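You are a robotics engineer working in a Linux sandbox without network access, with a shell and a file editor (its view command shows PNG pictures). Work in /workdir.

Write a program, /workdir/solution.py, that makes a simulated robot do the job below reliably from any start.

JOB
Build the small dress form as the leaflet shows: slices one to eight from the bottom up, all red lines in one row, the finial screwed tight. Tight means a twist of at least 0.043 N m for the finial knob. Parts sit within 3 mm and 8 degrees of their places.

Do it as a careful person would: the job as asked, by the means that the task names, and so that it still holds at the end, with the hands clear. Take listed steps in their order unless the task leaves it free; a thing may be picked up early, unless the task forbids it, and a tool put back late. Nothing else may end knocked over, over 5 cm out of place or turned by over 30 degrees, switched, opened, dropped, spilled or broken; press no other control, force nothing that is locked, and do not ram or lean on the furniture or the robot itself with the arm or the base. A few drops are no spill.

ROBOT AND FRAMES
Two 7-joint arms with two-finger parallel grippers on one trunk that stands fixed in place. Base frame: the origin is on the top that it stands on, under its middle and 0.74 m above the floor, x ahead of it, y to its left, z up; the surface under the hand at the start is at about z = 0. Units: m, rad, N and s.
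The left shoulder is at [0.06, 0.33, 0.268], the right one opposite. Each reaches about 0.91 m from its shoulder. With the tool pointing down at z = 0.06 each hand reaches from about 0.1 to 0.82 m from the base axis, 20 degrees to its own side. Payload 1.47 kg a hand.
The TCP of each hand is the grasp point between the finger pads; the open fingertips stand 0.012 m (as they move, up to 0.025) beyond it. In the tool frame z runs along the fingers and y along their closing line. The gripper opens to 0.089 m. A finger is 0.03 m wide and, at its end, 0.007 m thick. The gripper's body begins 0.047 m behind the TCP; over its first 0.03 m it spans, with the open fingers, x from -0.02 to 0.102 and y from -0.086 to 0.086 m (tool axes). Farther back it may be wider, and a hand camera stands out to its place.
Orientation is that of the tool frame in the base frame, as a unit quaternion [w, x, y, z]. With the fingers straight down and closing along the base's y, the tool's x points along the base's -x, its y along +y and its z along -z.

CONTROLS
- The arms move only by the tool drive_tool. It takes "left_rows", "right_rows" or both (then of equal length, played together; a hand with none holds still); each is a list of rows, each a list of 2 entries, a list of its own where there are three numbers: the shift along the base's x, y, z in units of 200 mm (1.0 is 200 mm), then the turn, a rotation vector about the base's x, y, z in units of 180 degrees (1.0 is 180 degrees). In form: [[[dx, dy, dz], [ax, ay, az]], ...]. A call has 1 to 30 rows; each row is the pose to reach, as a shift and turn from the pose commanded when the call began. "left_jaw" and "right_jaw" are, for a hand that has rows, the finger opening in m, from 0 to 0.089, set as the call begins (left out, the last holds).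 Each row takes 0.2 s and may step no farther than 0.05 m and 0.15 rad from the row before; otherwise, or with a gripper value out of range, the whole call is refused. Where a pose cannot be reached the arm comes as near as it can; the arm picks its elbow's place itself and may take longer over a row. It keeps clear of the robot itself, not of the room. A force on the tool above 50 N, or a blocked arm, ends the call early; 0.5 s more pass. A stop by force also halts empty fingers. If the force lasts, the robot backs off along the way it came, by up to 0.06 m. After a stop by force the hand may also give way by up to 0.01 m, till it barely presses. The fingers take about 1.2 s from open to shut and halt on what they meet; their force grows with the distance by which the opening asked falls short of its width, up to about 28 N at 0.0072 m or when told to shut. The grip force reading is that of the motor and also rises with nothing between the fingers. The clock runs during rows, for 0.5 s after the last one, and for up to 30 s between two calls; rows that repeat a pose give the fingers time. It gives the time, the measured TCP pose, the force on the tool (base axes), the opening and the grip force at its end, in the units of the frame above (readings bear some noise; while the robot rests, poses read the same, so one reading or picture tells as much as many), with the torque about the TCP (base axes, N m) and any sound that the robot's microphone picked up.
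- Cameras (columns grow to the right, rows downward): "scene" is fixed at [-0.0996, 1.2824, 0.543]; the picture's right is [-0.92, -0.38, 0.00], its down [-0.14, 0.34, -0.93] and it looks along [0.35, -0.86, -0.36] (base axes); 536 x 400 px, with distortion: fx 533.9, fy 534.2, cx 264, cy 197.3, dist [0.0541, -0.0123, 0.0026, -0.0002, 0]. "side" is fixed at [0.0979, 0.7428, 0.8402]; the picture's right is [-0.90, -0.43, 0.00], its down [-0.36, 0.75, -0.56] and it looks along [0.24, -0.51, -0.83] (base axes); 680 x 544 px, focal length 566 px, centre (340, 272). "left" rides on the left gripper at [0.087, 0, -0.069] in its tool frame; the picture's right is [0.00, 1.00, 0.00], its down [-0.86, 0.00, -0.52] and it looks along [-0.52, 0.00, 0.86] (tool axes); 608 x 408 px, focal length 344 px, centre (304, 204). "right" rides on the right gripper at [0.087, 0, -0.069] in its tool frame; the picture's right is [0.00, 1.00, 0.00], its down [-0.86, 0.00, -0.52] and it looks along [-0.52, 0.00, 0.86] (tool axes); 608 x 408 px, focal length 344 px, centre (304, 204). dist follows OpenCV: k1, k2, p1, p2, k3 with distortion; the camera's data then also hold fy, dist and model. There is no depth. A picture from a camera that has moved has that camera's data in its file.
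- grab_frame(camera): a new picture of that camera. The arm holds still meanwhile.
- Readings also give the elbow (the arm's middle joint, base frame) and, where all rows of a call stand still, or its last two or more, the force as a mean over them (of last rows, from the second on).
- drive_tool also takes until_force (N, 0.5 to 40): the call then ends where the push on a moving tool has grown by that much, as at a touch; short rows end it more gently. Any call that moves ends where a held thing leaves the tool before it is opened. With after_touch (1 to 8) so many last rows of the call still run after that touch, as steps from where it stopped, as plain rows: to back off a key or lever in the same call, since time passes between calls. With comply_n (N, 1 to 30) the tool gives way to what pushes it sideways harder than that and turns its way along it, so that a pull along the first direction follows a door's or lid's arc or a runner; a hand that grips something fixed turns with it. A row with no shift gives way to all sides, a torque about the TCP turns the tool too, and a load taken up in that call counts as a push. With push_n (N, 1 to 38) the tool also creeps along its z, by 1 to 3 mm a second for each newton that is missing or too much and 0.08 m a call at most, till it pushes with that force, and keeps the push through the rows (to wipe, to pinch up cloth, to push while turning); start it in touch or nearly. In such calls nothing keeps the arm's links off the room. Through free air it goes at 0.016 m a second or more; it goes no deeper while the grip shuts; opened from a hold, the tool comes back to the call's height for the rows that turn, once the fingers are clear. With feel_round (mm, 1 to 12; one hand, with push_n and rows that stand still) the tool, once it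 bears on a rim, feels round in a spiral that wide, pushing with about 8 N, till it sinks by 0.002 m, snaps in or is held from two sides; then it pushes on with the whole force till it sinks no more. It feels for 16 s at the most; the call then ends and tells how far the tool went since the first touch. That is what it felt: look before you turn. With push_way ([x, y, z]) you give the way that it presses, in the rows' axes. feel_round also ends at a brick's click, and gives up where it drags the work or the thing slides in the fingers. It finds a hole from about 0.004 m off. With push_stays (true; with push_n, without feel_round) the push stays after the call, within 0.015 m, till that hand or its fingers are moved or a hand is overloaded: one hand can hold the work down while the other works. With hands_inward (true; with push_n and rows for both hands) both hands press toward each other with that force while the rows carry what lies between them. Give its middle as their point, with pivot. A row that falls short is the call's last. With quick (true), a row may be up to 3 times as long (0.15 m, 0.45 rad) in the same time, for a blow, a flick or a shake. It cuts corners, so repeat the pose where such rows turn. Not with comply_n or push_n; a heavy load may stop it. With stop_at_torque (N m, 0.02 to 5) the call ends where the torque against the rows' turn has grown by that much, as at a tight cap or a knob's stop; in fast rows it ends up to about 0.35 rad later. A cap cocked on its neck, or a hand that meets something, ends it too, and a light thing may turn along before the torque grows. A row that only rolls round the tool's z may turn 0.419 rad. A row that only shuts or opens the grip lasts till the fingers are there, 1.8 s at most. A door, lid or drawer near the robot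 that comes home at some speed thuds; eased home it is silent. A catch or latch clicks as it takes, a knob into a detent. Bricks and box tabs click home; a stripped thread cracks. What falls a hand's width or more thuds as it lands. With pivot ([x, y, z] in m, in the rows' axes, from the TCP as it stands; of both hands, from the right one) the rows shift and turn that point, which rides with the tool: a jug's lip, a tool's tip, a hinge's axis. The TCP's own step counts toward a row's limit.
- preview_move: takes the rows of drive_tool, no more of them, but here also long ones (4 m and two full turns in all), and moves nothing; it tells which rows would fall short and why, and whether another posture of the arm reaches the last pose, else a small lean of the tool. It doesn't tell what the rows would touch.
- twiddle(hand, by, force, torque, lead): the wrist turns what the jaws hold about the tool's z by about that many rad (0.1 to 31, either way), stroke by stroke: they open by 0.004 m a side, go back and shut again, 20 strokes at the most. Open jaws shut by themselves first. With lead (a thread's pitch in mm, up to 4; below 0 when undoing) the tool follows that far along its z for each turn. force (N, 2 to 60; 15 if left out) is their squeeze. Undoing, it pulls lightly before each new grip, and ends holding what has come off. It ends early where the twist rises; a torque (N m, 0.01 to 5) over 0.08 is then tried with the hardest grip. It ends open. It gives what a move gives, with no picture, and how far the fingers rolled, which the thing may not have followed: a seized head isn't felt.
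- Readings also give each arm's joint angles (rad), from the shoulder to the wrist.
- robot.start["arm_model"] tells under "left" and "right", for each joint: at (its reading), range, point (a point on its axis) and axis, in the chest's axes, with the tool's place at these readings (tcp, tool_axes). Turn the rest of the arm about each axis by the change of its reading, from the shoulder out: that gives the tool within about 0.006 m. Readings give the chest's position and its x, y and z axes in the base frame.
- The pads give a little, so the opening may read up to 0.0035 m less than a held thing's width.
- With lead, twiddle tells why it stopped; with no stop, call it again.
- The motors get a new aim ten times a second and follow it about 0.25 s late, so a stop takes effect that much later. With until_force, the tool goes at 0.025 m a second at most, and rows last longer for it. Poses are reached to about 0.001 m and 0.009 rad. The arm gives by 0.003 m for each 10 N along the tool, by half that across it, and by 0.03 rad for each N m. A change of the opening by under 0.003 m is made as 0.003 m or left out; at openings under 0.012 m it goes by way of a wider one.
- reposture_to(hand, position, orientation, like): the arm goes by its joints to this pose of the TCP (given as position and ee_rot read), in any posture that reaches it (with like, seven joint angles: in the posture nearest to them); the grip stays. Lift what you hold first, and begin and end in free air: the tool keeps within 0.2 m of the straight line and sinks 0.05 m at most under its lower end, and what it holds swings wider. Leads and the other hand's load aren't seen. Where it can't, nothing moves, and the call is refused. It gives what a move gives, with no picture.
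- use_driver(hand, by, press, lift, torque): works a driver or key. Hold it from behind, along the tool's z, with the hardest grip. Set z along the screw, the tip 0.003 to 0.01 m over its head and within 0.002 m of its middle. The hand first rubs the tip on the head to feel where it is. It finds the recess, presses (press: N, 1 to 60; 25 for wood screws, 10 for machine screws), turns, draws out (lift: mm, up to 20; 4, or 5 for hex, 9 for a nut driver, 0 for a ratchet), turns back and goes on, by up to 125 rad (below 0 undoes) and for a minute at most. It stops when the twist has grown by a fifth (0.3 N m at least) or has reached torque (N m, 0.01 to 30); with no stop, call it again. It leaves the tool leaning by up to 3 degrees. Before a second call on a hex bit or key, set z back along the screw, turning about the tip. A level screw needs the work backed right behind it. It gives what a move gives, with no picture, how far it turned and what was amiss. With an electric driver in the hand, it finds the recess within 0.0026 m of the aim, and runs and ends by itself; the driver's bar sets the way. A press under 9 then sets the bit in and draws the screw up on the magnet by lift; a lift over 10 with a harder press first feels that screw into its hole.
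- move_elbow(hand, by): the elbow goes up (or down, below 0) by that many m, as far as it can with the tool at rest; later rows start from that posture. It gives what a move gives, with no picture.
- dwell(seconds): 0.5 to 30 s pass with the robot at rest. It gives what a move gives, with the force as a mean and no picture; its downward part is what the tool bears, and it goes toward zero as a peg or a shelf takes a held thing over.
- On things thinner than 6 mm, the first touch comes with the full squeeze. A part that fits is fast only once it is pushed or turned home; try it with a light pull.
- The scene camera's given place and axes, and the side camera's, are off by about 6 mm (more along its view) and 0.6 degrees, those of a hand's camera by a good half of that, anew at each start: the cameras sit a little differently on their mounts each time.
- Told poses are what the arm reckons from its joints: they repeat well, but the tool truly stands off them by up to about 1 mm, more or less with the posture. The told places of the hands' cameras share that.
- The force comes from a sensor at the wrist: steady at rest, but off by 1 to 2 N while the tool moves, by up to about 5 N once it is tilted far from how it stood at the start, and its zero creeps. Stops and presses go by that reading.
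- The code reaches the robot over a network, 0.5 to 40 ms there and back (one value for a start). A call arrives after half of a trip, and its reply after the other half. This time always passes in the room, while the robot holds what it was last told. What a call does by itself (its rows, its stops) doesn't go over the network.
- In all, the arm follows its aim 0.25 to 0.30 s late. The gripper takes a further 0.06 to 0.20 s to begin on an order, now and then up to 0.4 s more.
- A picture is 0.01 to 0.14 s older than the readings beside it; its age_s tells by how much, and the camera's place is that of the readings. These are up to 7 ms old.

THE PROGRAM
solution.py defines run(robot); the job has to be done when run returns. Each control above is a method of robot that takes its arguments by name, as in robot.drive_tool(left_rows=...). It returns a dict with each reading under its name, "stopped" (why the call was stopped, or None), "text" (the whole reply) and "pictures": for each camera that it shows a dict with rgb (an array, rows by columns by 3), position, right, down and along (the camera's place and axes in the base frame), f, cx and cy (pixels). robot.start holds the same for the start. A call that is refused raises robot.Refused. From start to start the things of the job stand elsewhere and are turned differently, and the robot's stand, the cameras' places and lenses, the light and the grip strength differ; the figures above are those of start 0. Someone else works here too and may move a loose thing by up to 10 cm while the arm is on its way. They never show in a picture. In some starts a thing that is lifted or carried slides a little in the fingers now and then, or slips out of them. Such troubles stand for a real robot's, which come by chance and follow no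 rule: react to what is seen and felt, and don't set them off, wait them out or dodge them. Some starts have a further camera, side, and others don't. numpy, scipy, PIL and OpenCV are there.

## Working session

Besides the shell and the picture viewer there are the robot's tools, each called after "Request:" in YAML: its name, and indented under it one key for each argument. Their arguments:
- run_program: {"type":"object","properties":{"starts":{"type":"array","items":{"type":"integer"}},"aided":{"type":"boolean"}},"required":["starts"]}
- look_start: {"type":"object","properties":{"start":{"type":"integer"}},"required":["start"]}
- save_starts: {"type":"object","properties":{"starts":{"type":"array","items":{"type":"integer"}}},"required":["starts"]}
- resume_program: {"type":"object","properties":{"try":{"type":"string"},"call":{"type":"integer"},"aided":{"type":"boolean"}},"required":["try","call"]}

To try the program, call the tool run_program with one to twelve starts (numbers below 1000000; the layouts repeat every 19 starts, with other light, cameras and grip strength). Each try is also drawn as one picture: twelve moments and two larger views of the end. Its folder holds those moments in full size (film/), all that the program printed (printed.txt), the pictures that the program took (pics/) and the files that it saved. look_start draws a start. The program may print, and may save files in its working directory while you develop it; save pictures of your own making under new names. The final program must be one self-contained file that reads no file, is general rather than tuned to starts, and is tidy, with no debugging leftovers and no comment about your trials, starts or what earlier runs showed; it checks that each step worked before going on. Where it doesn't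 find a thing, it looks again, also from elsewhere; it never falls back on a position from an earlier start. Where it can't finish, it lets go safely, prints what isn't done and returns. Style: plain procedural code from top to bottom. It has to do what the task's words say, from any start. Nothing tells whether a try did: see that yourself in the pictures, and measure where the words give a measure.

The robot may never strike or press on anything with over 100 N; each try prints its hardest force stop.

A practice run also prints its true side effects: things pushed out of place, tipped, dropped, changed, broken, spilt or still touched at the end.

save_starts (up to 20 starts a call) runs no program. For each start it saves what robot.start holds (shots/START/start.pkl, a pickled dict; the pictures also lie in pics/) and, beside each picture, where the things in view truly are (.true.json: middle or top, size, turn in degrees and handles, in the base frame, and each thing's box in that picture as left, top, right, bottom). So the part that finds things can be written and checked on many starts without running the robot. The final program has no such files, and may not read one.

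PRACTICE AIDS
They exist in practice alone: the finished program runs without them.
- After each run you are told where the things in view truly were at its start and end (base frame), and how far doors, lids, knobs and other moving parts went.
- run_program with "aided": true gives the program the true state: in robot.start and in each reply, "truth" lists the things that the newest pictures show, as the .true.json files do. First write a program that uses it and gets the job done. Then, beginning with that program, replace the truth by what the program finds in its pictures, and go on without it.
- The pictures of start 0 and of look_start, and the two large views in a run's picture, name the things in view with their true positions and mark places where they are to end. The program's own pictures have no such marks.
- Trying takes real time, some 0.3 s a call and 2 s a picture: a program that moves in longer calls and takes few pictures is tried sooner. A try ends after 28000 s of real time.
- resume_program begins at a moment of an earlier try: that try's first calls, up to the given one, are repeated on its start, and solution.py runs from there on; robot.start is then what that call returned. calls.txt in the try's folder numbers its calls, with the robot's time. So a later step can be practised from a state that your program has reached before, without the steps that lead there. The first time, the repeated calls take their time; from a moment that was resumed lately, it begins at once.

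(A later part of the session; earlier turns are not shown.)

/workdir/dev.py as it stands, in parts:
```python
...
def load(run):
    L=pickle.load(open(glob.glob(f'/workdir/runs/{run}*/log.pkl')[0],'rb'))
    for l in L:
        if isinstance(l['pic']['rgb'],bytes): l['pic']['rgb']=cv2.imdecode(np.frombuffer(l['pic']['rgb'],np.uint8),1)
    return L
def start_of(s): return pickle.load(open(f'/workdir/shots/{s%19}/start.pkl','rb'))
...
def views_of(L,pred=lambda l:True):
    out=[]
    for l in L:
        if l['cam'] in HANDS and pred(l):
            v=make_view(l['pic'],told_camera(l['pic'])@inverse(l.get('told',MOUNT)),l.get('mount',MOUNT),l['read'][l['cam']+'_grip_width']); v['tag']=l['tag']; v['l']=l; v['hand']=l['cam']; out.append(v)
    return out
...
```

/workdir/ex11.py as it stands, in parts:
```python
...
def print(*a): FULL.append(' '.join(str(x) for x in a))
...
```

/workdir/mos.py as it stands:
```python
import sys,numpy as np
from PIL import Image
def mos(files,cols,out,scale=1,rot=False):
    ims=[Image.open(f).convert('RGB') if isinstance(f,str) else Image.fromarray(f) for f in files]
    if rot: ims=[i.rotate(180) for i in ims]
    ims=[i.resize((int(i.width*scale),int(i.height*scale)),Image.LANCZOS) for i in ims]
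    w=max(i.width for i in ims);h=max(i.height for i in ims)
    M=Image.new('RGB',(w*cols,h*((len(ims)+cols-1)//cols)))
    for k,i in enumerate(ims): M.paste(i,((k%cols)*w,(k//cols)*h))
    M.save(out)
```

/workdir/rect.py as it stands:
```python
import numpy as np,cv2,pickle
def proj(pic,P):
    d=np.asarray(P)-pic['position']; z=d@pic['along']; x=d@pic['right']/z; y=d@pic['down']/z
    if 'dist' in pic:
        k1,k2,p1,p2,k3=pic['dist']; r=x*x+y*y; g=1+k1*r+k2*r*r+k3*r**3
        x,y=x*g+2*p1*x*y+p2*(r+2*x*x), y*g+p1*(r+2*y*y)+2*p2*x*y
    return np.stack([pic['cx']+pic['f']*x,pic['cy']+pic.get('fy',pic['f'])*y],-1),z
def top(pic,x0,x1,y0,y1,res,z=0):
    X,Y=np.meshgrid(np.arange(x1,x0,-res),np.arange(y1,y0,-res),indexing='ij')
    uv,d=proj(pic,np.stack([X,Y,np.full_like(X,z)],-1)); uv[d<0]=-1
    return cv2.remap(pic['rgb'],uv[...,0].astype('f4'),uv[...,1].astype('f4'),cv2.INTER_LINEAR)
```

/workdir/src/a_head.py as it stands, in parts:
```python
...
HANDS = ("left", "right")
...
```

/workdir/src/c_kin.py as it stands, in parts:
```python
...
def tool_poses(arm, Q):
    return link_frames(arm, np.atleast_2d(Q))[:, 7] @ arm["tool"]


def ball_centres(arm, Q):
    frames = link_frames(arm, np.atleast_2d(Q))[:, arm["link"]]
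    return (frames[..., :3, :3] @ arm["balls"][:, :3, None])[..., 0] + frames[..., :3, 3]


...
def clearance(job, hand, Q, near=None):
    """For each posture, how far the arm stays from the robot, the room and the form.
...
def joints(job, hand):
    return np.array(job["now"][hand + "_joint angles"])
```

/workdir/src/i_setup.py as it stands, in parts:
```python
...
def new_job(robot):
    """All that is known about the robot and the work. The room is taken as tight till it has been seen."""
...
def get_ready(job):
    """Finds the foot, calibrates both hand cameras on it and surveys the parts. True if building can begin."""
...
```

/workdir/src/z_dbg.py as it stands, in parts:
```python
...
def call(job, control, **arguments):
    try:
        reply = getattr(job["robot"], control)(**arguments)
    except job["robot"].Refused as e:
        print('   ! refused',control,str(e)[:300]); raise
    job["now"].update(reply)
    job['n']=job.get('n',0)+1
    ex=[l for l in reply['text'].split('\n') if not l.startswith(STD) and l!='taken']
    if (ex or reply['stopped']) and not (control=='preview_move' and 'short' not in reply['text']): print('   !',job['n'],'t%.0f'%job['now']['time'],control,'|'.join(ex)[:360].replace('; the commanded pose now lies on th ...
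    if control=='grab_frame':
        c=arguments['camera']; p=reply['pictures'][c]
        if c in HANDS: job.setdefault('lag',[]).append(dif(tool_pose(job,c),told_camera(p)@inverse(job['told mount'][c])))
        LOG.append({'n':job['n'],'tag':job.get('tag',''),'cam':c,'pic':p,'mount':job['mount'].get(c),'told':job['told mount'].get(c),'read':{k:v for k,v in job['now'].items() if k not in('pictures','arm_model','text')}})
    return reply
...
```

```bash
cd /workdir; tail -42 runs/022_start67/full.txt | cut -c1-330; echo; tail -40 runs/022_start70/full.txt | cut -c1-330 | head -14; echo; grep -n -B5 -A6 -E "leant|force" runs/022_start71/full.txt | cut -c1-400
```

```text
#417 t538 travel right -> True
#417 t538 park right -> True
#417 t538 plan_steadying left -> (0.0196,[0.006 -0.005 0.166 y180 t90],0.0547,.)
#417 t538 plan_steadying right -> (0.0198,[0.006 -0.005 0.166 y180 t90],0.0547,.)
#418 t539 travel right -> False
#418 t539 steady right -> False
#418 t539 park right -> True
#420 t543 travel left -> True
#422 t545 travel left -> True
#423 t545 find_form  -> True
#425 t548 travel left -> True
#425 t548 park left -> True
#425 t548 park right -> True
#425 t548 plan_steadying left -> (0.0198,[0.006 -0.005 0.166 y180 t90],0.0547,.)
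#425 t548 plan_steadying right -> (0.0198,[0.006 -0.005 0.166 y180 t90],0.0547,.)
#426 t550 travel left -> False
#426 t550 steady left -> False
#426 t550 park right -> True
#428 t554 travel left -> True
#429 t554 find_form  -> True
#431 t557 travel left -> True
#431 t557 park left -> True
#431 t557 park right -> True
#431 t557 plan_steadying left -> (0.0198,[0.006 -0.005 0.166 y180 t90],0.0547,.)
#431 t557 plan_steadying right -> (0.0198,[0.006 -0.005 0.166 y180 t90],0.0547,.)
#432 t558 travel right -> False
#432 t558 steady right -> False
#432 t558 park right -> True
#434 t562 travel left -> True
#436 t564 travel left -> True
#437 t564 find_form  -> True
#439 t567 travel left -> True
#439 t567 park left -> True
#439 t567 park right -> True
#439 t567 plan_steadying left -> (0.0199,[0.006 -0.005 0.166 y180 t90],0.0547,.)
#439 t567 plan_steadying right -> (0.0198,[0.006 -0.005 0.166 y180 t90],0.0547,.)
#440 t568 travel right -> False
#440 t568 steady right -> False
#440 t568 tighten  -> False
#440 t568 park left -> True
#440 t568 park right -> True
Not done: the finial isn't known to be tight

#372 t475 travel right -> True
#374 t476 travel right -> True
#375 t476 find_form  -> True
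#375 t476 park left -> True
#377 t480 travel right -> True
#377 t480 park right -> True
#377 t480 plan_steadying left -> (0.0198,[-0.006 -0.005 0.166 y-0 t90],0.0547,.)
#377 t480 plan_steadying right -> (0.0160,[-0.000 -0.006 0.150 y90 t90],0.0730,.)
#378 t481 travel left -> False
#378 t481 steady left -> False
#378 t481 park left -> True
#380 t486 travel right -> True
#382 t487 travel right -> True
#384 t490 travel right -> True

1-#4 t8 travel left -> True
2-#4 t8 park left -> True
3:   ! 5 t9 reposture_to the right forearm leant on something, up to 19 N|stops so far: 1, the hardest at 50 N|stopped (right hand): the force on the tool passed its limit at 50 N (the readings are from after the stop); the commanded pose is now the measured one
4-#5 t9 travel right -> False
5:   ! 6 t10 reposture_to the right forearm leant on something, up to 33 N|stops so far: 2, the hardest at 50 N|stopped (right hand): the arm was blocked; the commanded pose is now the measured one
6-#6 t10 travel right -> False
7-   ! 7 t12 reposture_to stops so far: 2, the hardest at 50 N
8-#7 t12 travel right -> True
9-#8 t12 find_form  -> True
10-   ! 9 t13 reposture_to stops so far: 2, the hardest at 50 N
11-   ! 10 t15 reposture_to stops so far: 2, the hardest at 50 N
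--
122-   ! 85 t106 drive_tool stops so far: 2, the hardest at 50 N
123-#85 t106 pick right stem -> [0.019 0.000 0.054 y180 t17]
124-   ! 86 t108 reposture_to stops so far: 2, the hardest at 50 N
125-#86 t108 travel right -> True
126-   ! 87 t110 drive_tool stops so far: 2, the hardest at 50 N
127:   ! 88 t113 drive_tool stops so far: 2, the hardest at 50 N|stopped in row 13 (right hand): the force on the tool changed by as much as was asked
128-#88 t113 lower right -> 0.0059
129-   ! 89 t114 drive_tool stops so far: 2, the hardest at 50 N
130-   ! 90 t116 drive_tool stops so far: 2, the hardest at 50 N
131-#90 t116 put_down right stem -> [0.198 -0.151 0.000 y60 t0]
132-#91 t116 look_for  -> True
133-#91 t116 park left -> True
--
150-   ! 102 t127 drive_tool stops so far: 2, the hardest at 50 N
151-   ! 103 t128 drive_tool stops so far: 2, the hardest at 50 N
152-   in hand stem [ 0.4 -0.1  0.5  0.1  0.2  0. ] edge 0.58 truth 
153-   ! 105 t129 drive_tool stops so far: 2, the hardest at 50 N
154-   ! 106 t129 drive_tool stops so far: 2, the hardest at 50 N
155:   ! 107 t133 drive_tool stops so far: 2, the hardest at 50 N|stopped in row 17 (right hand): the force on the tool changed by as much as was asked
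156-#107 t133 lower right -> 0.0007
157-#107 t133 press_home right stem -> True
158-   in hand stem [-0.4 -0.4  0.4 -0.2  1.4 -0. ] edge 0.60 truth 
159-#108 t133 square_up right stem -> None
160-#108 t133 set_on right stem -> True
161-   ! 109 t134 drive_tool stops so far: 2, the hardest at 50 N
--
189-   ! 124 t156 drive_tool stops so far: 2, the hardest at 50 N
190-   ! 125 t157 drive_tool stops so far: 2, the hardest at 50 N
191-   in hand plate [-0.  -0.   0.1  0.1  0.  -0.1] edge 0.58 truth 
192-   ! 127 t158 drive_tool stops so far: 2, the hardest at 50 N
193-   ! 128 t158 drive_tool stops so far: 2, the hardest at 50 N
194:   ! 129 t162 drive_tool stops so far: 2, the hardest at 50 N|stopped in row 16 (right hand): the force on the tool changed by as much as was asked
195-#129 t162 lower right -> 0.0011
196-#129 t162 press_home right plate -> True
197-   in hand plate [-0.  -0.2  0.1 -0.3  0.  -0.1] edge 0.60 truth 
198-#130 t162 square_up right plate -> None
199-#130 t162 set_on right plate -> True
200-   ! 131 t163 drive_tool stops so far: 2, the hardest at 50 N
--
242-   ! 156 t198 drive_tool stops so far: 2, the hardest at 50 N
243-   ! 157 t199 drive_tool stops so far: 2, the hardest at 50 N
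244-   in hand slice 1 [ 0.  -0.2  0.2 -0.1 -0.   0. ] edge 0.66 truth 
245-   ! 159 t200 drive_tool stops so far: 2, the hardest at 50 N
246-   ! 160 t200 drive_tool stops so far: 2, the hardest at 50 N
247:   ! 161 t204 drive_tool stops so far: 2, the hardest at 50 N|stopped in row 16 (right hand): the force on the tool changed by as much as was asked
248-#161 t204 lower right -> -0.0001
249-#161 t204 press_home right slice 1 -> True
250-   in hand slice 1 [-0.  -0.1  0.2 -0.   0.1  0. ] edge 0.65 truth 
251-#162 t204 square_up right slice 1 -> None
252-#162 t204 set_on right slice 1 -> True
253-   ! 163 t206 drive_tool stops so far: 2, the hardest at 50 N
--
277-   measure slice 1 [-0.4  0.2 -0.1  0.  -0.   0.1] edge 0.68 truth 
278-#176 t224 aim_on_top slice 2 -> [0.255 0.015 0.076 y23 t0]
279-   ! 177 t225 drive_tool stops so far: 2, the hardest at 50 N
280-   ! 178 t226 drive_tool stops so far: 2, the hardest at 50 N
281-   in hand slice 2 [ 0.  -0.1 -0.5 -0.5 -0.1  5.7] edge 0.71 truth 
282:   ! 180 t230 drive_tool stops so far: 2, the hardest at 50 N|stopped in row 16 (left hand): the force on the tool changed by as much as was asked
283-#180 t230 lower left -> 0.0001
284-#180 t230 press_home left slice 2 -> True
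285-   in hand slice 2 [-0.1  0.2  0.1  0.6  0.3  0.2] edge 0.61 truth 
286-#181 t230 square_up left slice 2 -> None
287-#181 t230 set_on left slice 2 -> True
288-   ! 182 t231 drive_tool stops so far: 2, the hardest at 50 N
--
314-   ! 196 t249 drive_tool stops so far: 2, the hardest at 50 N
315-   ! 197 t250 drive_tool stops so far: 2, the hardest at 50 N
316-   in hand slice 3 [-0.   0.1  0.4 -0.1 -0.2  6.1] edge 0.72 truth 
317-   ! 199 t251 drive_tool stops so far: 2, the hardest at 50 N
318-   ! 200 t252 drive_tool stops so far: 2, the hardest at 50 N
319:   ! 201 t256 drive_tool stops so far: 2, the hardest at 50 N|stopped in row 16 (right hand): the force on the tool changed by as much as was asked
320-#201 t256 lower right -> 0.0007
321-#201 t256 press_home right slice 3 -> True
322-   in hand slice 3 [-0.1  0.3  0.3  0.3  0.4 -0.4] edge 0.55 truth 
323-#202 t256 square_up right slice 3 -> None
324-#202 t256 set_on right slice 3 -> True
325-   ! 203 t257 drive_tool stops so far: 2, the hardest at 50 N
--
352-   ! 218 t276 drive_tool stops so far: 2, the hardest at 50 N
353-   ! 219 t277 drive_tool stops so far: 2, the hardest at 50 N
354-   in hand slice 4 [ 0.2 -0.1  0.1 -0.1 -0.2 -0.2] edge 0.67 truth 
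355-   ! 221 t278 drive_tool stops so far: 2, the hardest at 50 N
356-   ! 222 t278 drive_tool stops so far: 2, the hardest at 50 N
357:   ! 223 t282 drive_tool stops so far: 2, the hardest at 50 N|stopped in row 12 (left hand): the force on the tool changed by as much as was asked
358-#223 t282 lower left -> 0.0071
359-#223 t282 press_home left slice 4 -> False
360-   ! 224 t283 drive_tool stops so far: 2, the hardest at 50 N
361-   ! 225 t284 reposture_to stops so far: 2, the hardest at 50 N
362-#225 t284 travel left -> True
363-   in hand slice 4 [-0.1  0.1 -0.   0.3  0.2 -0.2] edge 0.61 truth 
--
366-   ! 227 t285 drive_tool stops so far: 2, the hardest at 50 N
367-   ! 228 t286 drive_tool stops so far: 2, the hardest at 50 N
368-   in hand slice 4 [ 0.1 -0.   0.1 -0.  -0.2 -0.2] edge 0.68 truth 
369-   ! 230 t287 drive_tool stops so far: 2, the hardest at 50 N
370-   ! 231 t287 drive_tool stops so far: 2, the hardest at 50 N
371:   ! 232 t290 drive_tool stops so far: 2, the hardest at 50 N|stopped in row 12 (left hand): the force on the tool changed by as much as was asked
372-#232 t290 lower left -> 0.0063
373-   ! 233 t308 drive_tool the left tool went since the first touch: [0.0003, -0.0021, 0.0001]|stops so far: 2, the hardest at 50 N
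374-#233 t308 press_home left slice 4 -> True
375-   in hand slice 4 [ 0.3  0.5  0.2  0.6 -0.8  1. ] edge 0.57 truth 
376-   ! 235 t309 drive_tool stops so far: 2, the hardest at 50 N
377-#235 t309 square_up left slice 4 -> None
--
444-#272 t356 pick left slice 6 -> [0.019 -0.001 0.043 y90 t26]
445-   ! 273 t358 reposture_to stops so far: 2, the hardest at 50 N
446-   ! 274 t359 reposture_to stops so far: 2, the hardest at 50 N
447-#274 t359 travel left -> True
448-   ! 275 t362 drive_tool stops so far: 2, the hardest at 50 N
449:   ! 276 t365 drive_tool stops so far: 2, the hardest at 50 N|stopped in row 13 (left hand): the force on the tool changed by as much as was asked
450-#276 t365 lower left -> 0.0064
451-   ! 277 t366 drive_tool stops so far: 2, the hardest at 50 N
452-   ! 278 t367 drive_tool stops so far: 2, the hardest at 50 N
453-#278 t367 put_down left slice 6 -> [0.310 0.277 0.000 y-0 t0]
454-#279 t367 look_for  -> True
455-#279 t367 park right -> True
--
472-#290 t380 aim_on_top slice 6 -> [0.257 0.015 0.148 y24 t0]
473-   ! 291 t381 drive_tool stops so far: 2, the hardest at 50 N
474-   ! 292 t382 drive_tool stops so far: 2, the hardest at 50 N
475-   in hand slice 6 [ 0. -0.  0. -0. -0. -0.] edge 0.63 truth 
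476-   ! 294 t383 drive_tool stops so far: 2, the hardest at 50 N
477:   ! 295 t386 drive_tool stops so far: 2, the hardest at 50 N|stopped in row 12 (left hand): the force on the tool changed by as much as was asked
478-#295 t386 lower left -> 0.0076
479-#295 t386 press_home left slice 6 -> False
480-   ! 296 t387 drive_tool stops so far: 2, the hardest at 50 N
481-   ! 297 t388 reposture_to stops so far: 2, the hardest at 50 N
482-#297 t388 travel left -> True
483-   in hand slice 6 [-0.   0.6  0.1  1.5  0.1 -0. ] edge 0.59 truth 
--
599-#363 t469 aim_on_top neck block -> [0.258 0.015 0.202 y23 t0]
600-   ! 364 t470 drive_tool stops so far: 2, the hardest at 50 N
601-   ! 365 t471 drive_tool stops so far: 2, the hardest at 50 N
602-   in hand neck block [ 0.   0.   0.1 -0.3  0.4  0. ] edge 0.55 truth 
603-   ! 367 t472 drive_tool stops so far: 2, the hardest at 50 N
604:   ! 368 t474 drive_tool stops so far: 2, the hardest at 50 N|stopped in row 11 (left hand): the force on the tool changed by as much as was asked
605-#368 t474 lower left -> 0.0075
606-   ! 369 t475 drive_tool stops so far: 2, the hardest at 50 N
607-   ! 370 t476 drive_tool stops so far: 2, the hardest at 50 N
608:   ! 371 t478 drive_tool stops so far: 2, the hardest at 50 N|stopped in row 8 (left hand): the force on the tool changed by as much as was asked
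609-#371 t478 lower left -> 0.0077
610-   ! 372 t479 drive_tool stops so far: 2, the hardest at 50 N
611-   ! 373 t479 drive_tool stops so far: 2, the hardest at 50 N
612:   ! 374 t481 drive_tool stops so far: 2, the hardest at 50 N|stopped in row 7 (left hand): the force on the tool changed by as much as was asked
613-#374 t481 lower left -> 0.0077
614-   ! 375 t482 drive_tool stops so far: 2, the hardest at 50 N
615-   ! 376 t483 drive_tool stops so far: 2, the hardest at 50 N
616:   ! 377 t485 drive_tool stops so far: 2, the hardest at 50 N|stopped in row 8 (left hand): the force on the tool changed by as much as was asked
617-#377 t485 lower left -> 0.0074
618-   ! 378 t486 drive_tool stops so far: 2, the hardest at 50 N
619-   ! 379 t486 drive_tool stops so far: 2, the hardest at 50 N
620:   ! 380 t488 drive_tool stops so far: 2, the hardest at 50 N|stopped in row 8 (left hand): the force on the tool changed by as much as was asked
621-#380 t488 lower left -> 0.0078
622-   ! 381 t489 drive_tool stops so far: 2, the hardest at 50 N
623-   ! 382 t490 drive_tool stops so far: 2, the hardest at 50 N
624:   ! 383 t492 drive_tool stops so far: 2, the hardest at 50 N|stopped in row 8 (left hand): the force on the tool changed by as much as was asked
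625-#383 t492 lower left -> 0.0077
626-   ! 384 t493 drive_tool stops so far: 2, the hardest at 50 N
627-   ! 385 t494 drive_tool stops so far: 2, the hardest at 50 N
628:   ! 386 t496 drive_tool stops so far: 2, the hardest at 50 N|stopped in row 8 (left hand): the force on the tool changed by as much as was asked
629-#386 t496 lower left -> 0.0074
630-   ! 387 t496 drive_tool stops so far: 2, the hardest at 50 N
631-   ! 388 t497 drive_tool stops so far: 2, the hardest at 50 N
632:   ! 389 t499 drive_tool stops so far: 2, the hardest at 50 N|stopped in row 8 (left hand): the force on the tool changed by as much as was asked
633-#389 t499 lower left -> 0.0070
634-   ! 390 t500 drive_tool stops so far: 2, the hardest at 50 N
635-   ! 391 t501 drive_tool stops so far: 2, the hardest at 50 N
636:   ! 392 t503 drive_tool stops so far: 2, the hardest at 50 N|stopped in row 8 (left hand): the force on the tool changed by as much as was asked
637-#392 t503 lower left -> 0.0075
638-   ! 393 t503 drive_tool stops so far: 2, the hardest at 50 N
639-   ! 394 t504 drive_tool stops so far: 2, the hardest at 50 N
640:   ! 395 t506 drive_tool stops so far: 2, the hardest at 50 N|stopped in row 8 (left hand): the force on the tool changed by as much as was asked
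641-#395 t506 lower left -> 0.0068
642-   ! 396 t507 drive_tool stops so far: 2, the hardest at 50 N
643-   ! 397 t508 drive_tool stops so far: 2, the hardest at 50 N
644:   ! 398 t510 drive_tool stops so far: 2, the hardest at 50 N|stopped in row 9 (left hand): the force on the tool changed by as much as was asked
645-#398 t510 lower left -> 0.0066
646-   ! 399 t511 drive_tool stops so far: 2, the hardest at 50 N
647-   ! 400 t512 drive_tool stops so far: 2, the hardest at 50 N
648:   ! 401 t514 drive_tool stops so far: 2, the hardest at 50 N|stopped in row 9 (left hand): the force on the tool changed by as much as was asked
649-#401 t514 lower left -> 0.0061
650-   ! 402 t515 drive_tool stops so far: 2, the hardest at 50 N
651-   ! 403 t516 drive_tool stops so far: 2, the hardest at 50 N
652:   ! 404 t519 drive_tool stops so far: 2, the hardest at 50 N|stopped in row 14 (left hand): the force on the tool changed by as much as was asked
653-#404 t519 lower left -> -0.0004
654-#404 t519 press_home left neck block -> True
655-   ! 405 t520 drive_tool stops so far: 2, the hardest at 50 N
656-#405 t520 square_up left neck block -> None
657-#405 t520 set_on left neck block -> True
658-   ! 406 t522 drive_tool stops so far: 2, the hardest at 50 N
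--
684-   measure neck block [ 2.3 -1.  -1.2  0.   0.  -0. ] edge 0.65 truth 
685-#420 t540 aim_on_top finial -> [0.258 0.015 0.218 y23 t0]
686-   ! 421 t541 drive_tool stops so far: 2, the hardest at 50 N
687-   ! 422 t542 drive_tool stops so far: 2, the hardest at 50 N
688-   in hand finial [-0.4  0.   0.3 -0.1 -0.  -0. ] edge 0.66 truth 
689:   ! 424 t545 drive_tool stops so far: 2, the hardest at 50 N|stopped in row 13 (left hand): the force on the tool changed by as much as was asked
690-#424 t545 lower left -> 0.0060
691-#424 t545 press_home left finial -> True
692-#424 t545 set_on left finial -> True
693-   ! 425 t546 drive_tool stops so far: 2, the hardest at 50 N
694-   ! 426 t548 drive_tool stops so far: 2, the hardest at 50 N
695-   measure finial [ 3.2 -1.5  3.7  0.   0.  -0. ] edge 0.71 truth 
```

```bash
cd /workdir; for s in 59 71 73 74; do echo == $s; grep -B4 -A7 "left the tool" runs/022_start$s/full.txt | cut -c1-200; done; for s in 62 67 68 70 71; do echo == $s;  grep -B4 -A5 "pick .* None" runs/022_start$s/full.txt | cut -c1-200; done
```

```text
== 59
#294 t381 travel left -> True
   in hand slice 8 [-0.3 -0.8  0.1 -0.6  0.1 -0.1] edge 0.72 truth 
   measure slice 7 [ 0.4 -0.2 -1.  -0.   0.  -0.6] edge 0.58 truth 
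#295 t381 aim_on_top slice 8 -> [0.377 0.207 0.184 y119 t0]
   ! 296 t382 drive_tool heard: thud|stopped in row 3 (left hand): the held thing left the tool; the commanded pose is now the measured one
#299 t384 set_on left slice 8 -> False
#301 t388 travel left -> True
#301 t388 park left -> True
#302 t390 travel right -> True
#305 t395 travel right -> True
#306 t395 look_for  -> True
#306 t395 park left -> True
== 71
   ! 138 t171 drive_tool stops so far: 2, the hardest at 50 N
   measure slice 1 [ 0.   0.   0.1  0.  -0.   0. ] edge 0.67 truth 
   ! 140 t173 drive_tool stops so far: 2, the hardest at 50 N
   ! 141 t174 drive_tool stops so far: 2, the hardest at 50 N
   ! 142 t176 drive_tool stops so far: 2, the hardest at 50 N|stopped in row 4 (right hand): the held thing left the tool; the commanded pose is now the measured one
#142 t176 pick right slice 1 -> None
#142 t176 park left -> True
   ! 143 t177 reposture_to stops so far: 2, the hardest at 50 N
#143 t177 travel right -> True
#144 t177 look_for  -> True
#144 t177 park left -> True
#144 t177 plan_grip slice 1 -> (right,([-0.001 -0.000 0.044 y90 t0],0.0316,.),True)
== 73
#298 t381 travel left -> True
   measure slice 8 [-2.3  0.3  2.  -0.   0.   0.3] edge 0.74 truth 
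   measure slice 8 [ 0.   0.1  0.2 -0.   0.  -0.1] edge 0.71 truth 
#304 t387 pick left slice 8 -> [-0.001 0.000 0.044 y-90 t0]
   ! 306 t391 reposture_to heard: thud|stopped (left hand): the held thing left the tool; the commanded pose is now the measured one
#306 t391 travel left -> False
#306 t391 set_on left slice 8 -> False
#308 t394 travel left -> True
#308 t394 park left -> True
#310 t399 travel right -> True
#311 t399 look_for  -> True
#311 t399 park left -> True
== 74
#231 t283 travel left -> True
#234 t288 travel left -> True
   measure slice 6 [-0.2 -1.9 -0.  -0.   0.   0.7] edge 0.67 truth 
   measure slice 6 [-0.1  0.2  0.1 -0.   0.  -0.3] edge 0.56 truth 
   ! 240 t294 drive_tool stopped in row 4 (left hand): the held thing left the tool; the commanded pose is now the measured one
#240 t294 pick left slice 6 -> None
#240 t294 park right -> True
#241 t296 travel left -> True
#242 t296 look_for  -> True
#242 t296 park right -> True
#243 t300 travel left -> True
#243 t300 park left -> True
== 62
#138 t174 plan_grip slice 2 -> (left,([-0.001 -0.000 0.044 y90 t0],0.0316,.),True)
#140 t177 travel left -> True
   measure slice 2 [ 0.2 -0.4 -0.2 -0.  -0.   0.6] edge 0.64 truth 
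   measure slice 2 [-1.9 -4.   0.9 -0.  -0.  -3.4] edge 0.20 truth 
#144 t180 pick left slice 2 -> None
#144 t180 park right -> True
#145 t182 travel left -> True
#146 t182 look_for  -> True
#146 t182 park right -> True
#146 t182 plan_grip slice 2 -> (left,([-0.012 -0.000 0.044 y29 t0],0.0090,.),True)
== 67
#111 t146 plan_grip slice 1 -> (right,([-0.001 0.000 0.044 y-90 t0],0.0316,.),True)
#113 t149 travel right -> True
   measure slice 1 [ 0.1 -0.1  0.5 -0.  -0.   0.1] edge 0.69 truth 
   measure slice 1 [-2.  -3.8 -0.3 -0.  -0.   1.8] edge 0.10 truth 
#117 t153 pick right slice 1 -> None
#117 t153 park left -> True
#118 t154 travel right -> True
#119 t154 look_for  -> True
#119 t154 park left -> True
#119 t154 plan_grip slice 1 -> (right,([-0.001 -0.000 0.044 y90 t0],0.0316,.),True)
== 68
#117 t141 plan_grip slice 1 -> (right,([-0.001 0.000 0.044 y-90 t0],0.0316,.),True)
#119 t145 travel right -> True
   measure slice 1 [ 0.2  1.  -0.9  0.  -0.   0.1] edge 0.73 truth 
   measure slice 1 [ 0.4  2.4  0.3 -0.   0.  -4.1] edge 0.07 truth 
#123 t148 pick right slice 1 -> None
#123 t148 park left -> True
#124 t150 travel right -> True
#125 t150 look_for  -> True
#125 t150 park left -> True
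#125 t150 plan_grip slice 1 -> (right,([-0.001 -0.000 0.044 y90 t0],0.0316,.),True)
== 70
#163 t211 plan_grip slice 3 -> (right,([-0.001 -0.000 0.044 y90 t0],0.0316,.),True)
#165 t214 travel right -> True
   measure slice 3 [ 0.6 -0.2 -0.   0.  -0.  -0.1] edge 0.68 truth 
   measure slice 3 [-2.7  0.4 -1.5  0.  -0.  -6.3] edge 0.12 truth 
#169 t219 pick right slice 3 -> None
#169 t219 park left -> True
#170 t220 travel right -> True
#171 t220 look_for  -> True
#171 t220 park left -> True
#171 t220 plan_grip slice 3 -> (right,([-0.001 0.000 0.044 y-90 t0],0.0316,.),True)
== 71
   measure slice 1 [ 0.   0.   0.1  0.  -0.   0. ] edge 0.67 truth 
   ! 140 t173 drive_tool stops so far: 2, the hardest at 50 N
   ! 141 t174 drive_tool stops so far: 2, the hardest at 50 N
   ! 142 t176 drive_tool stops so far: 2, the hardest at 50 N|stopped in row 4 (right hand): the held thing left the tool; the commanded pose is now the measured one
#142 t176 pick right slice 1 -> None
#142 t176 park left -> True
   ! 143 t177 reposture_to stops so far: 2, the hardest at 50 N
#143 t177 travel right -> True
#144 t177 look_for  -> True
#144 t177 park left -> True
```

```bash
cd /workdir; sed -i "s/if not l.startswith(STD) and l!='taken'\]/if not l.startswith(STD) and l!='taken' and (reply['stopped'] or not l.startswith('stops so far'))]/" src/z_dbg.py; head -12 runs/022_start71/calls.txt; ls runs/022_start71/film | head -20; python3 - <<'E'
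from dev import *
s=start_of(71)
print(s['right_position'],s['right_joint angles'],s['right_elbow'],s['left_position'],s['left_joint angles'])
L=load('022_start71'); print(L[0]['n'],L[0]['read']['right_position'],L[0]['read']['right_joint angles'],L[0]['read']['right_elbow'])
for k in range(19):
    s=start_of(k); t={x['name']:x for x in json.load(open(f'shots/{k}/pics/000_scene.true.json'))['things']}
    print(k,s['left_position'],s['right_position'],s['right_elbow'],[ (n[:8],t[n]['centre'][:2]) for n in ('dress form foot','dress form leaflet','slice tray') if n in t])
E
```

```text
1 1.8 s drive_tool
2 3.5 s drive_tool
3 5.4 s reposture_to
4 7.8 s reposture_to
5 9.2 s reposture_to
6 10.1 s reposture_to
7 11.6 s reposture_to
8 11.6 s grab_frame
9 13.2 s reposture_to
10 15.2 s reposture_to
11 18.8 s reposture_to
12 18.8 s grab_frame
00_0s.png
01_25s.png
02_64s.png
03_92s.png
04_114s.png
05_162s.png
06_206s.png
07_285s.png
08_362s.png
09_448s.png
10_690s.png
11_726s.png
[0.4432, -0.2626, 0.2603] [1.45, -0.672, -1.023, 2.21, -0.574, 1.363, -2.466] [0.0851, -0.4951, 0.5141] [0.379, 0.0978, 0.3008] [0.773, -0.283, -0.126, 2.119, -0.037, 1.309, -2.473]
8 [0.3092, 0.0324, 0.2875] [0.862, -0.051, -0.023, 1.925, 0.251, 1.386, -2.042] [0.086, -0.302, 0.563]
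0 [0.4933, 0.4239, 0.2854] [0.459, -0.0589, 0.2485] [0.111, -0.2959, 0.5591] [('dress fo', [0.338, 0.162]), ('dress fo', [0.581, 0.117]), ('slice tr', [0.307, 0.385])]
1 [0.3865, -0.0609, 0.3182] [0.4312, -0.4738, 0.2464] [0.0741, -0.2509, 0.555] [('dress fo', [0.283, -0.095]), ('dress fo', [0.616, -0.065]), ('slice tr', [0.357, 0.135])]
2 [0.4488, 0.4091, 0.2383] [0.4616, -0.0302, 0.2775] [0.122, -0.2871, 0.556] [('dress fo', [0.378, 0.207]), ('dress fo', [0.622, 0.242]), ('slice tr', [0.357, 0.435])]
3 [0.357, 0.2951, 0.3462] [0.4547, -0.0872, 0.2511] [0.0961, -0.307, 0.5629] [('dress fo', [0.245, 0.164]), ('dress fo', [0.578, 0.165]), ('slice tr', [0.307, 0.385])]
4 [0.2423, 0.6866, 0.2815] [0.5041, -0.001, 0.3077] [0.175, -0.2719, 0.537] [('dress fo', [0.278, 0.213]), ('dress fo', [0.619, 0.255])]
5 [0.3775, 0.1051, 0.3276] [0.3933, -0.2927, 0.347] [0.0329, -0.5011, 0.5099] [('dress fo', [0.292, 0.007]), ('dress fo', [0.62, 0.007]), ('slice tr', [0.357, 0.235])]
6 [0.4237, 0.3351, 0.2456] [0.4539, -0.0925, 0.2431] [0.094, -0.308, 0.5632] [('dress fo', [0.227, 0.156]), ('dress fo', [0.571, 0.134]), ('slice tr', [0.307, 0.385])]
7 [0.4609, 0.0438, 0.2471] [0.3841, -0.2576, 0.3292] [0.0432, -0.504, 0.5089] [('dress fo', [0.214, 0.01]), ('dress fo', [0.52, 0.003]), ('slice tr', [0.257, 0.235])]
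8 [0.3864, 0.0616, 0.3183] [0.4489, -0.4572, 0.2504] [0.078, -0.2549, 0.5559] [('dress fo', [0.364, -0.036]), ('dress fo', [0.63, -0.044]), ('slice tr', [0.354, 0.188])]
9 [0.1068, 0.7277, 0.3136] [0.5176, -0.0079, 0.3102] [0.183, -0.2731, 0.5329] [('dress fo', [0.276, 0.216]), ('dress fo', [0.521, 0.21])]
10 [0.3807, 0.0922, 0.3174] [0.5005, -0.3686, 0.2716] [0.097, -0.2319, 0.5471] [('dress fo', [0.388, 0.009]), ('dress fo', [0.618, 0.026]), ('slice tr', [0.357, 0.235])]
11 [0.4731, 0.2489, 0.2417] [0.4448, -0.1273, 0.2542] [0.0759, -0.3311, 0.565] [('dress fo', [0.33, 0.102]), ('dress fo', [0.618, 0.129]), ('slice tr', [0.357, 0.335])]
12 [0.438, 0.1497, 0.2468] [0.3571, -0.1609, 0.34] [0.0321, -0.4341, 0.5451] [('dress fo', [0.351, 0.104]), ('dress fo', [0.616, 0.084]), ('slice tr', [0.357, 0.335])]
13 [0.3844, 0.0765, 0.2953] [0.4749, -0.3105, 0.24] [0.082, -0.469, 0.5299] [('dress fo', [0.351, 0.014]), ('dress fo', [0.626, 0.009]), ('slice tr', [0.35, 0.237])]
14 [0.379, 0.0978, 0.3008] [0.4432, -0.2626, 0.2603] [0.0851, -0.4951, 0.5141] [('dress fo', [0.254, 0.015]), ('dress fo', [0.529, -0.001]), ('slice tr', [0.257, 0.235])]
15 [0.4153, 0.2037, 0.3132] [0.3598, -0.1552, 0.3164] [0.0321, -0.4281, 0.5481] [('dress fo', [0.345, 0.114]), ('dress fo', [0.625, 0.07]), ('slice tr', [0.357, 0.335])]
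16 [0.3852, 0.352, 0.2869] [0.461, -0.0459, 0.2486] [0.119, -0.292, 0.5572] [('dress fo', [0.316, 0.217]), ('dress fo', [0.617, 0.224]), ('slice tr', [0.357, 0.435])]
17 [0.4231, 0.3404, 0.3004] [0.3874, -0.055, 0.3074] [0.0581, -0.3271, 0.5658] [('dress fo', [0.333, 0.169]), ('dress fo', [0.566, 0.169]), ('slice tr', [0.307, 0.385])]
18 [0.3804, 0.093, 0.2983] [0.4012, -0.2302, 0.3134] [0.061, -0.4851, 0.5221] [('dress fo', [0.363, -0.001]), ('dress fo', [0.632, 0.036]), ('slice tr', [0.357, 0.235])]
```

View /workdir/runs/022_start71/film.png

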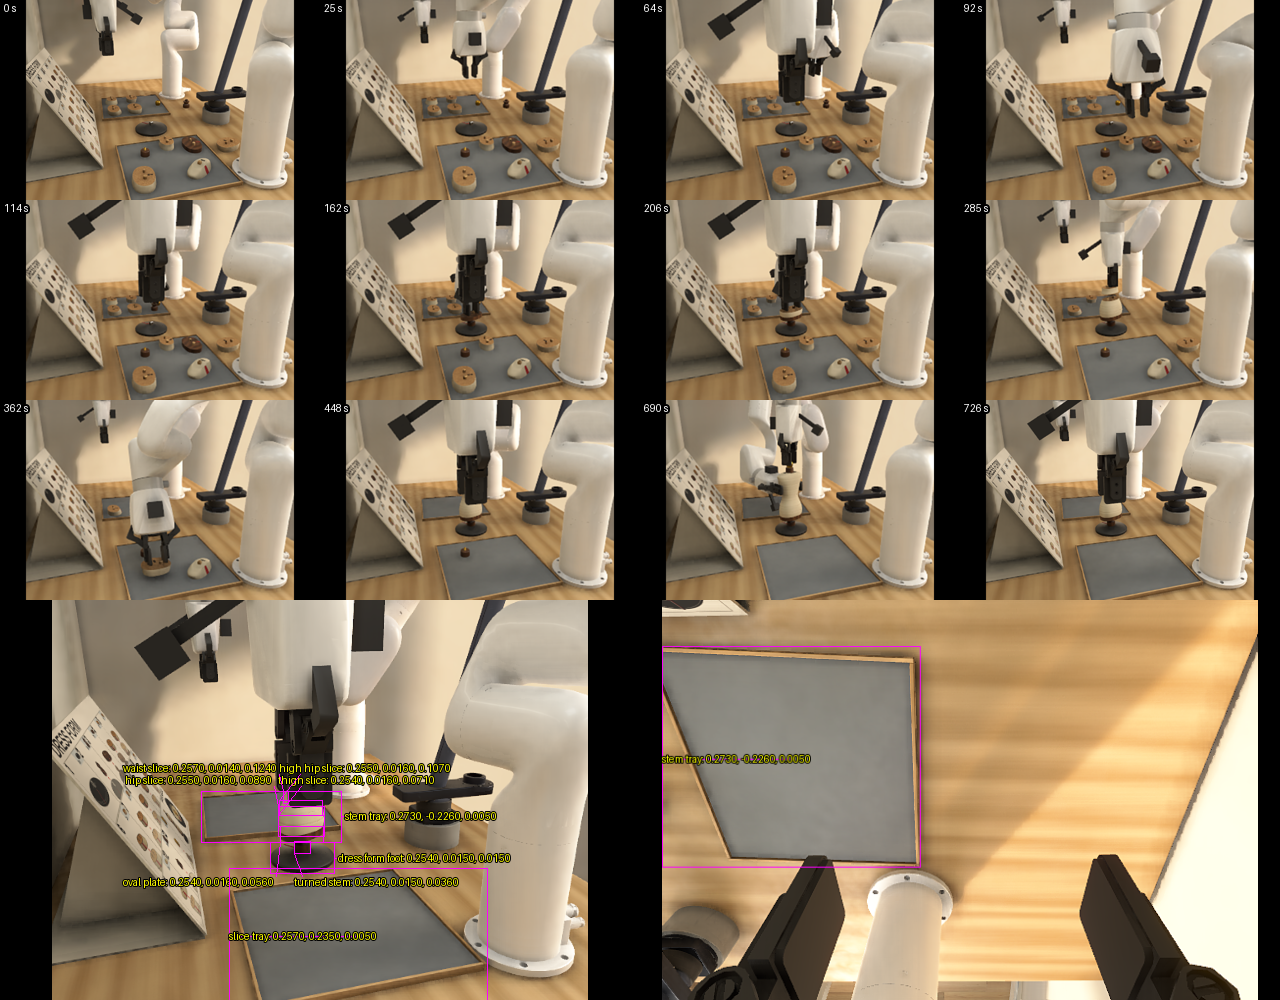

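```bash
cd /workdir; cat > t14.py <<'E'
from dev import *
np.set_printoptions(suppress=True,precision=3,linewidth=200)
class Stop(Exception): pass
class Fake:
    Refused=ValueError
    def __init__(s,st): s.start=st; s.n=0; s.moves=[]
    def drive_tool(s,**k): return {'stopped':None,**{h+'_grip_width':k[h+'_jaw'] for h in HANDS if h+'_jaw' in k}}
    def reposture_to(s,hand,position,orientation,like):
        s.moves.append((hand,joints(job,hand),np.array(like),np.array(position)))
        return {'stopped':None,hand+'_position':position,hand+'_ee_rot':orientation,hand+'_joint angles':like}
    def grab_frame(s,camera): raise Stop
for k in map(int,sys.argv[1:]):
    r=Fake(start_of(k)); job=new_job(r)
    try: get_ready(job)
    except Stop: pass
    for h,a,b,p in r.moves:
        print(k,h,a,b,p)
        if h=='right':
            Q=a+np.linspace(0,1,9)[:,None]*(b-a); arm=job['arm'][h]; C=ball_centres(arm,Q)
            for q,c in zip(Q,C):
                m=(arm['link']>=4)&(arm['link']<=6)
                print('   tcp',tool_poses(arm,q)[0,:3,3],'fore: maxx %.3f miny %.3f maxz %.3f'%((c[m,0]+arm['balls'][m,3]).max(),(c[m,1]-arm['balls'][m,3]).min(),(c[m,2]+arm['balls'][m,3]).max()),'wrist',c[arm['link']==5][-1],clearance(job,h,q[None]))
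E
python3 t14.py 71 64
```

```text
71 left [ 0.773 -0.283 -0.126  2.119 -0.037  1.309 -2.473] [ 0.093 -0.257  0.026  2.221 -0.062  1.095 -1.743] [0.477 0.292 0.266]
71 left [ 0.093 -0.257  0.026  2.221 -0.062  1.095 -1.743] [-0.694 -0.293  0.     2.192 -0.     1.243 -0.694] [0.36 0.58 0.28]
71 right [ 1.45  -0.672 -1.023  2.21  -0.574  1.363 -2.466] [ 0.928  0.147  0.     1.705  0.124  1.268 -1.411] [0.355 0.108 0.286]
   tcp [ 0.443 -0.263  0.26 ] fore: maxx 0.487 miny -0.585 maxz 0.593 wrist [ 0.349 -0.268  0.507] [-0.137]
   tcp [ 0.447 -0.233  0.298] fore: maxx 0.476 miny -0.557 maxz 0.621 wrist [ 0.339 -0.235  0.539] [-0.109]
   tcp [ 0.447 -0.195  0.326] fore: maxx 0.463 miny -0.527 maxz 0.642 wrist [ 0.328 -0.196  0.562] [-0.079]
   tcp [ 0.442 -0.149  0.343] fore: maxx 0.452 miny -0.494 maxz 0.655 wrist [ 0.317 -0.153  0.576] [-0.046]
   tcp [ 0.433 -0.098  0.349] fore: maxx 0.442 miny -0.461 maxz 0.664 wrist [ 0.307 -0.107  0.581] [-0.016]
   tcp [ 0.42  -0.045  0.344] fore: maxx 0.433 miny -0.427 maxz 0.668 wrist [ 0.299 -0.061  0.578] [-0.011]
   tcp [0.402 0.008 0.33 ] fore: maxx 0.427 miny -0.395 maxz 0.666 wrist [ 0.292 -0.017  0.568] [0.002]
   tcp [0.381 0.06  0.309] fore: maxx 0.422 miny -0.364 maxz 0.658 wrist [0.287 0.024 0.553] [0.019]
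   tcp [0.355 0.108 0.286] fore: maxx 0.420 miny -0.336 maxz 0.645 wrist [0.284 0.061 0.536] [0.028]
64 left [ 0.398  0.066  0.229  1.909 -0.016  1.168 -2.508] [ 0.092 -0.092  0.16   2.197  0.18   1.271 -1.398] [0.417 0.2   0.201]
64 left [ 0.092 -0.092  0.16   2.197  0.18   1.271 -1.398] [-0.695 -0.294  0.     2.192  0.     1.243 -0.695] [0.36 0.58 0.28]
64 right [ 1.276 -0.752 -0.719  2.19  -0.469  1.564 -2.433] [ 0.93   0.147  0.     1.704  0.124  1.269 -1.41 ] [0.354 0.108 0.286]
   tcp [ 0.384 -0.258  0.33 ] fore: maxx 0.428 miny -0.591 maxz 0.634 wrist [ 0.29  -0.265  0.576] [-0.143]
   tcp [ 0.389 -0.222  0.351] fore: maxx 0.422 miny -0.562 maxz 0.655 wrist [ 0.285 -0.228  0.594] [-0.114]
   tcp [ 0.392 -0.181  0.365] fore: maxx 0.417 miny -0.531 maxz 0.668 wrist [ 0.281 -0.187  0.604] [-0.083]
   tcp [ 0.393 -0.135  0.37 ] fore: maxx 0.413 miny -0.498 maxz 0.673 wrist [ 0.278 -0.144  0.607] [-0.05]
   tcp [ 0.391 -0.086  0.367] fore: maxx 0.411 miny -0.464 maxz 0.671 wrist [ 0.276 -0.099  0.604] [-0.035]
   tcp [ 0.386 -0.036  0.355] fore: maxx 0.411 miny -0.430 maxz 0.673 wrist [ 0.276 -0.055  0.594] [-0.024]
   tcp [0.379 0.014 0.337] fore: maxx 0.412 miny -0.397 maxz 0.669 wrist [ 0.277 -0.014  0.579] [-0.006]
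   tcp [0.368 0.062 0.313] fore: maxx 0.415 miny -0.365 maxz 0.660 wrist [0.28  0.026 0.559] [0.018]
   tcp [0.354 0.108 0.286] fore: maxx 0.419 miny -0.336 maxz 0.645 wrist [0.284 0.061 0.536] [0.028]
```

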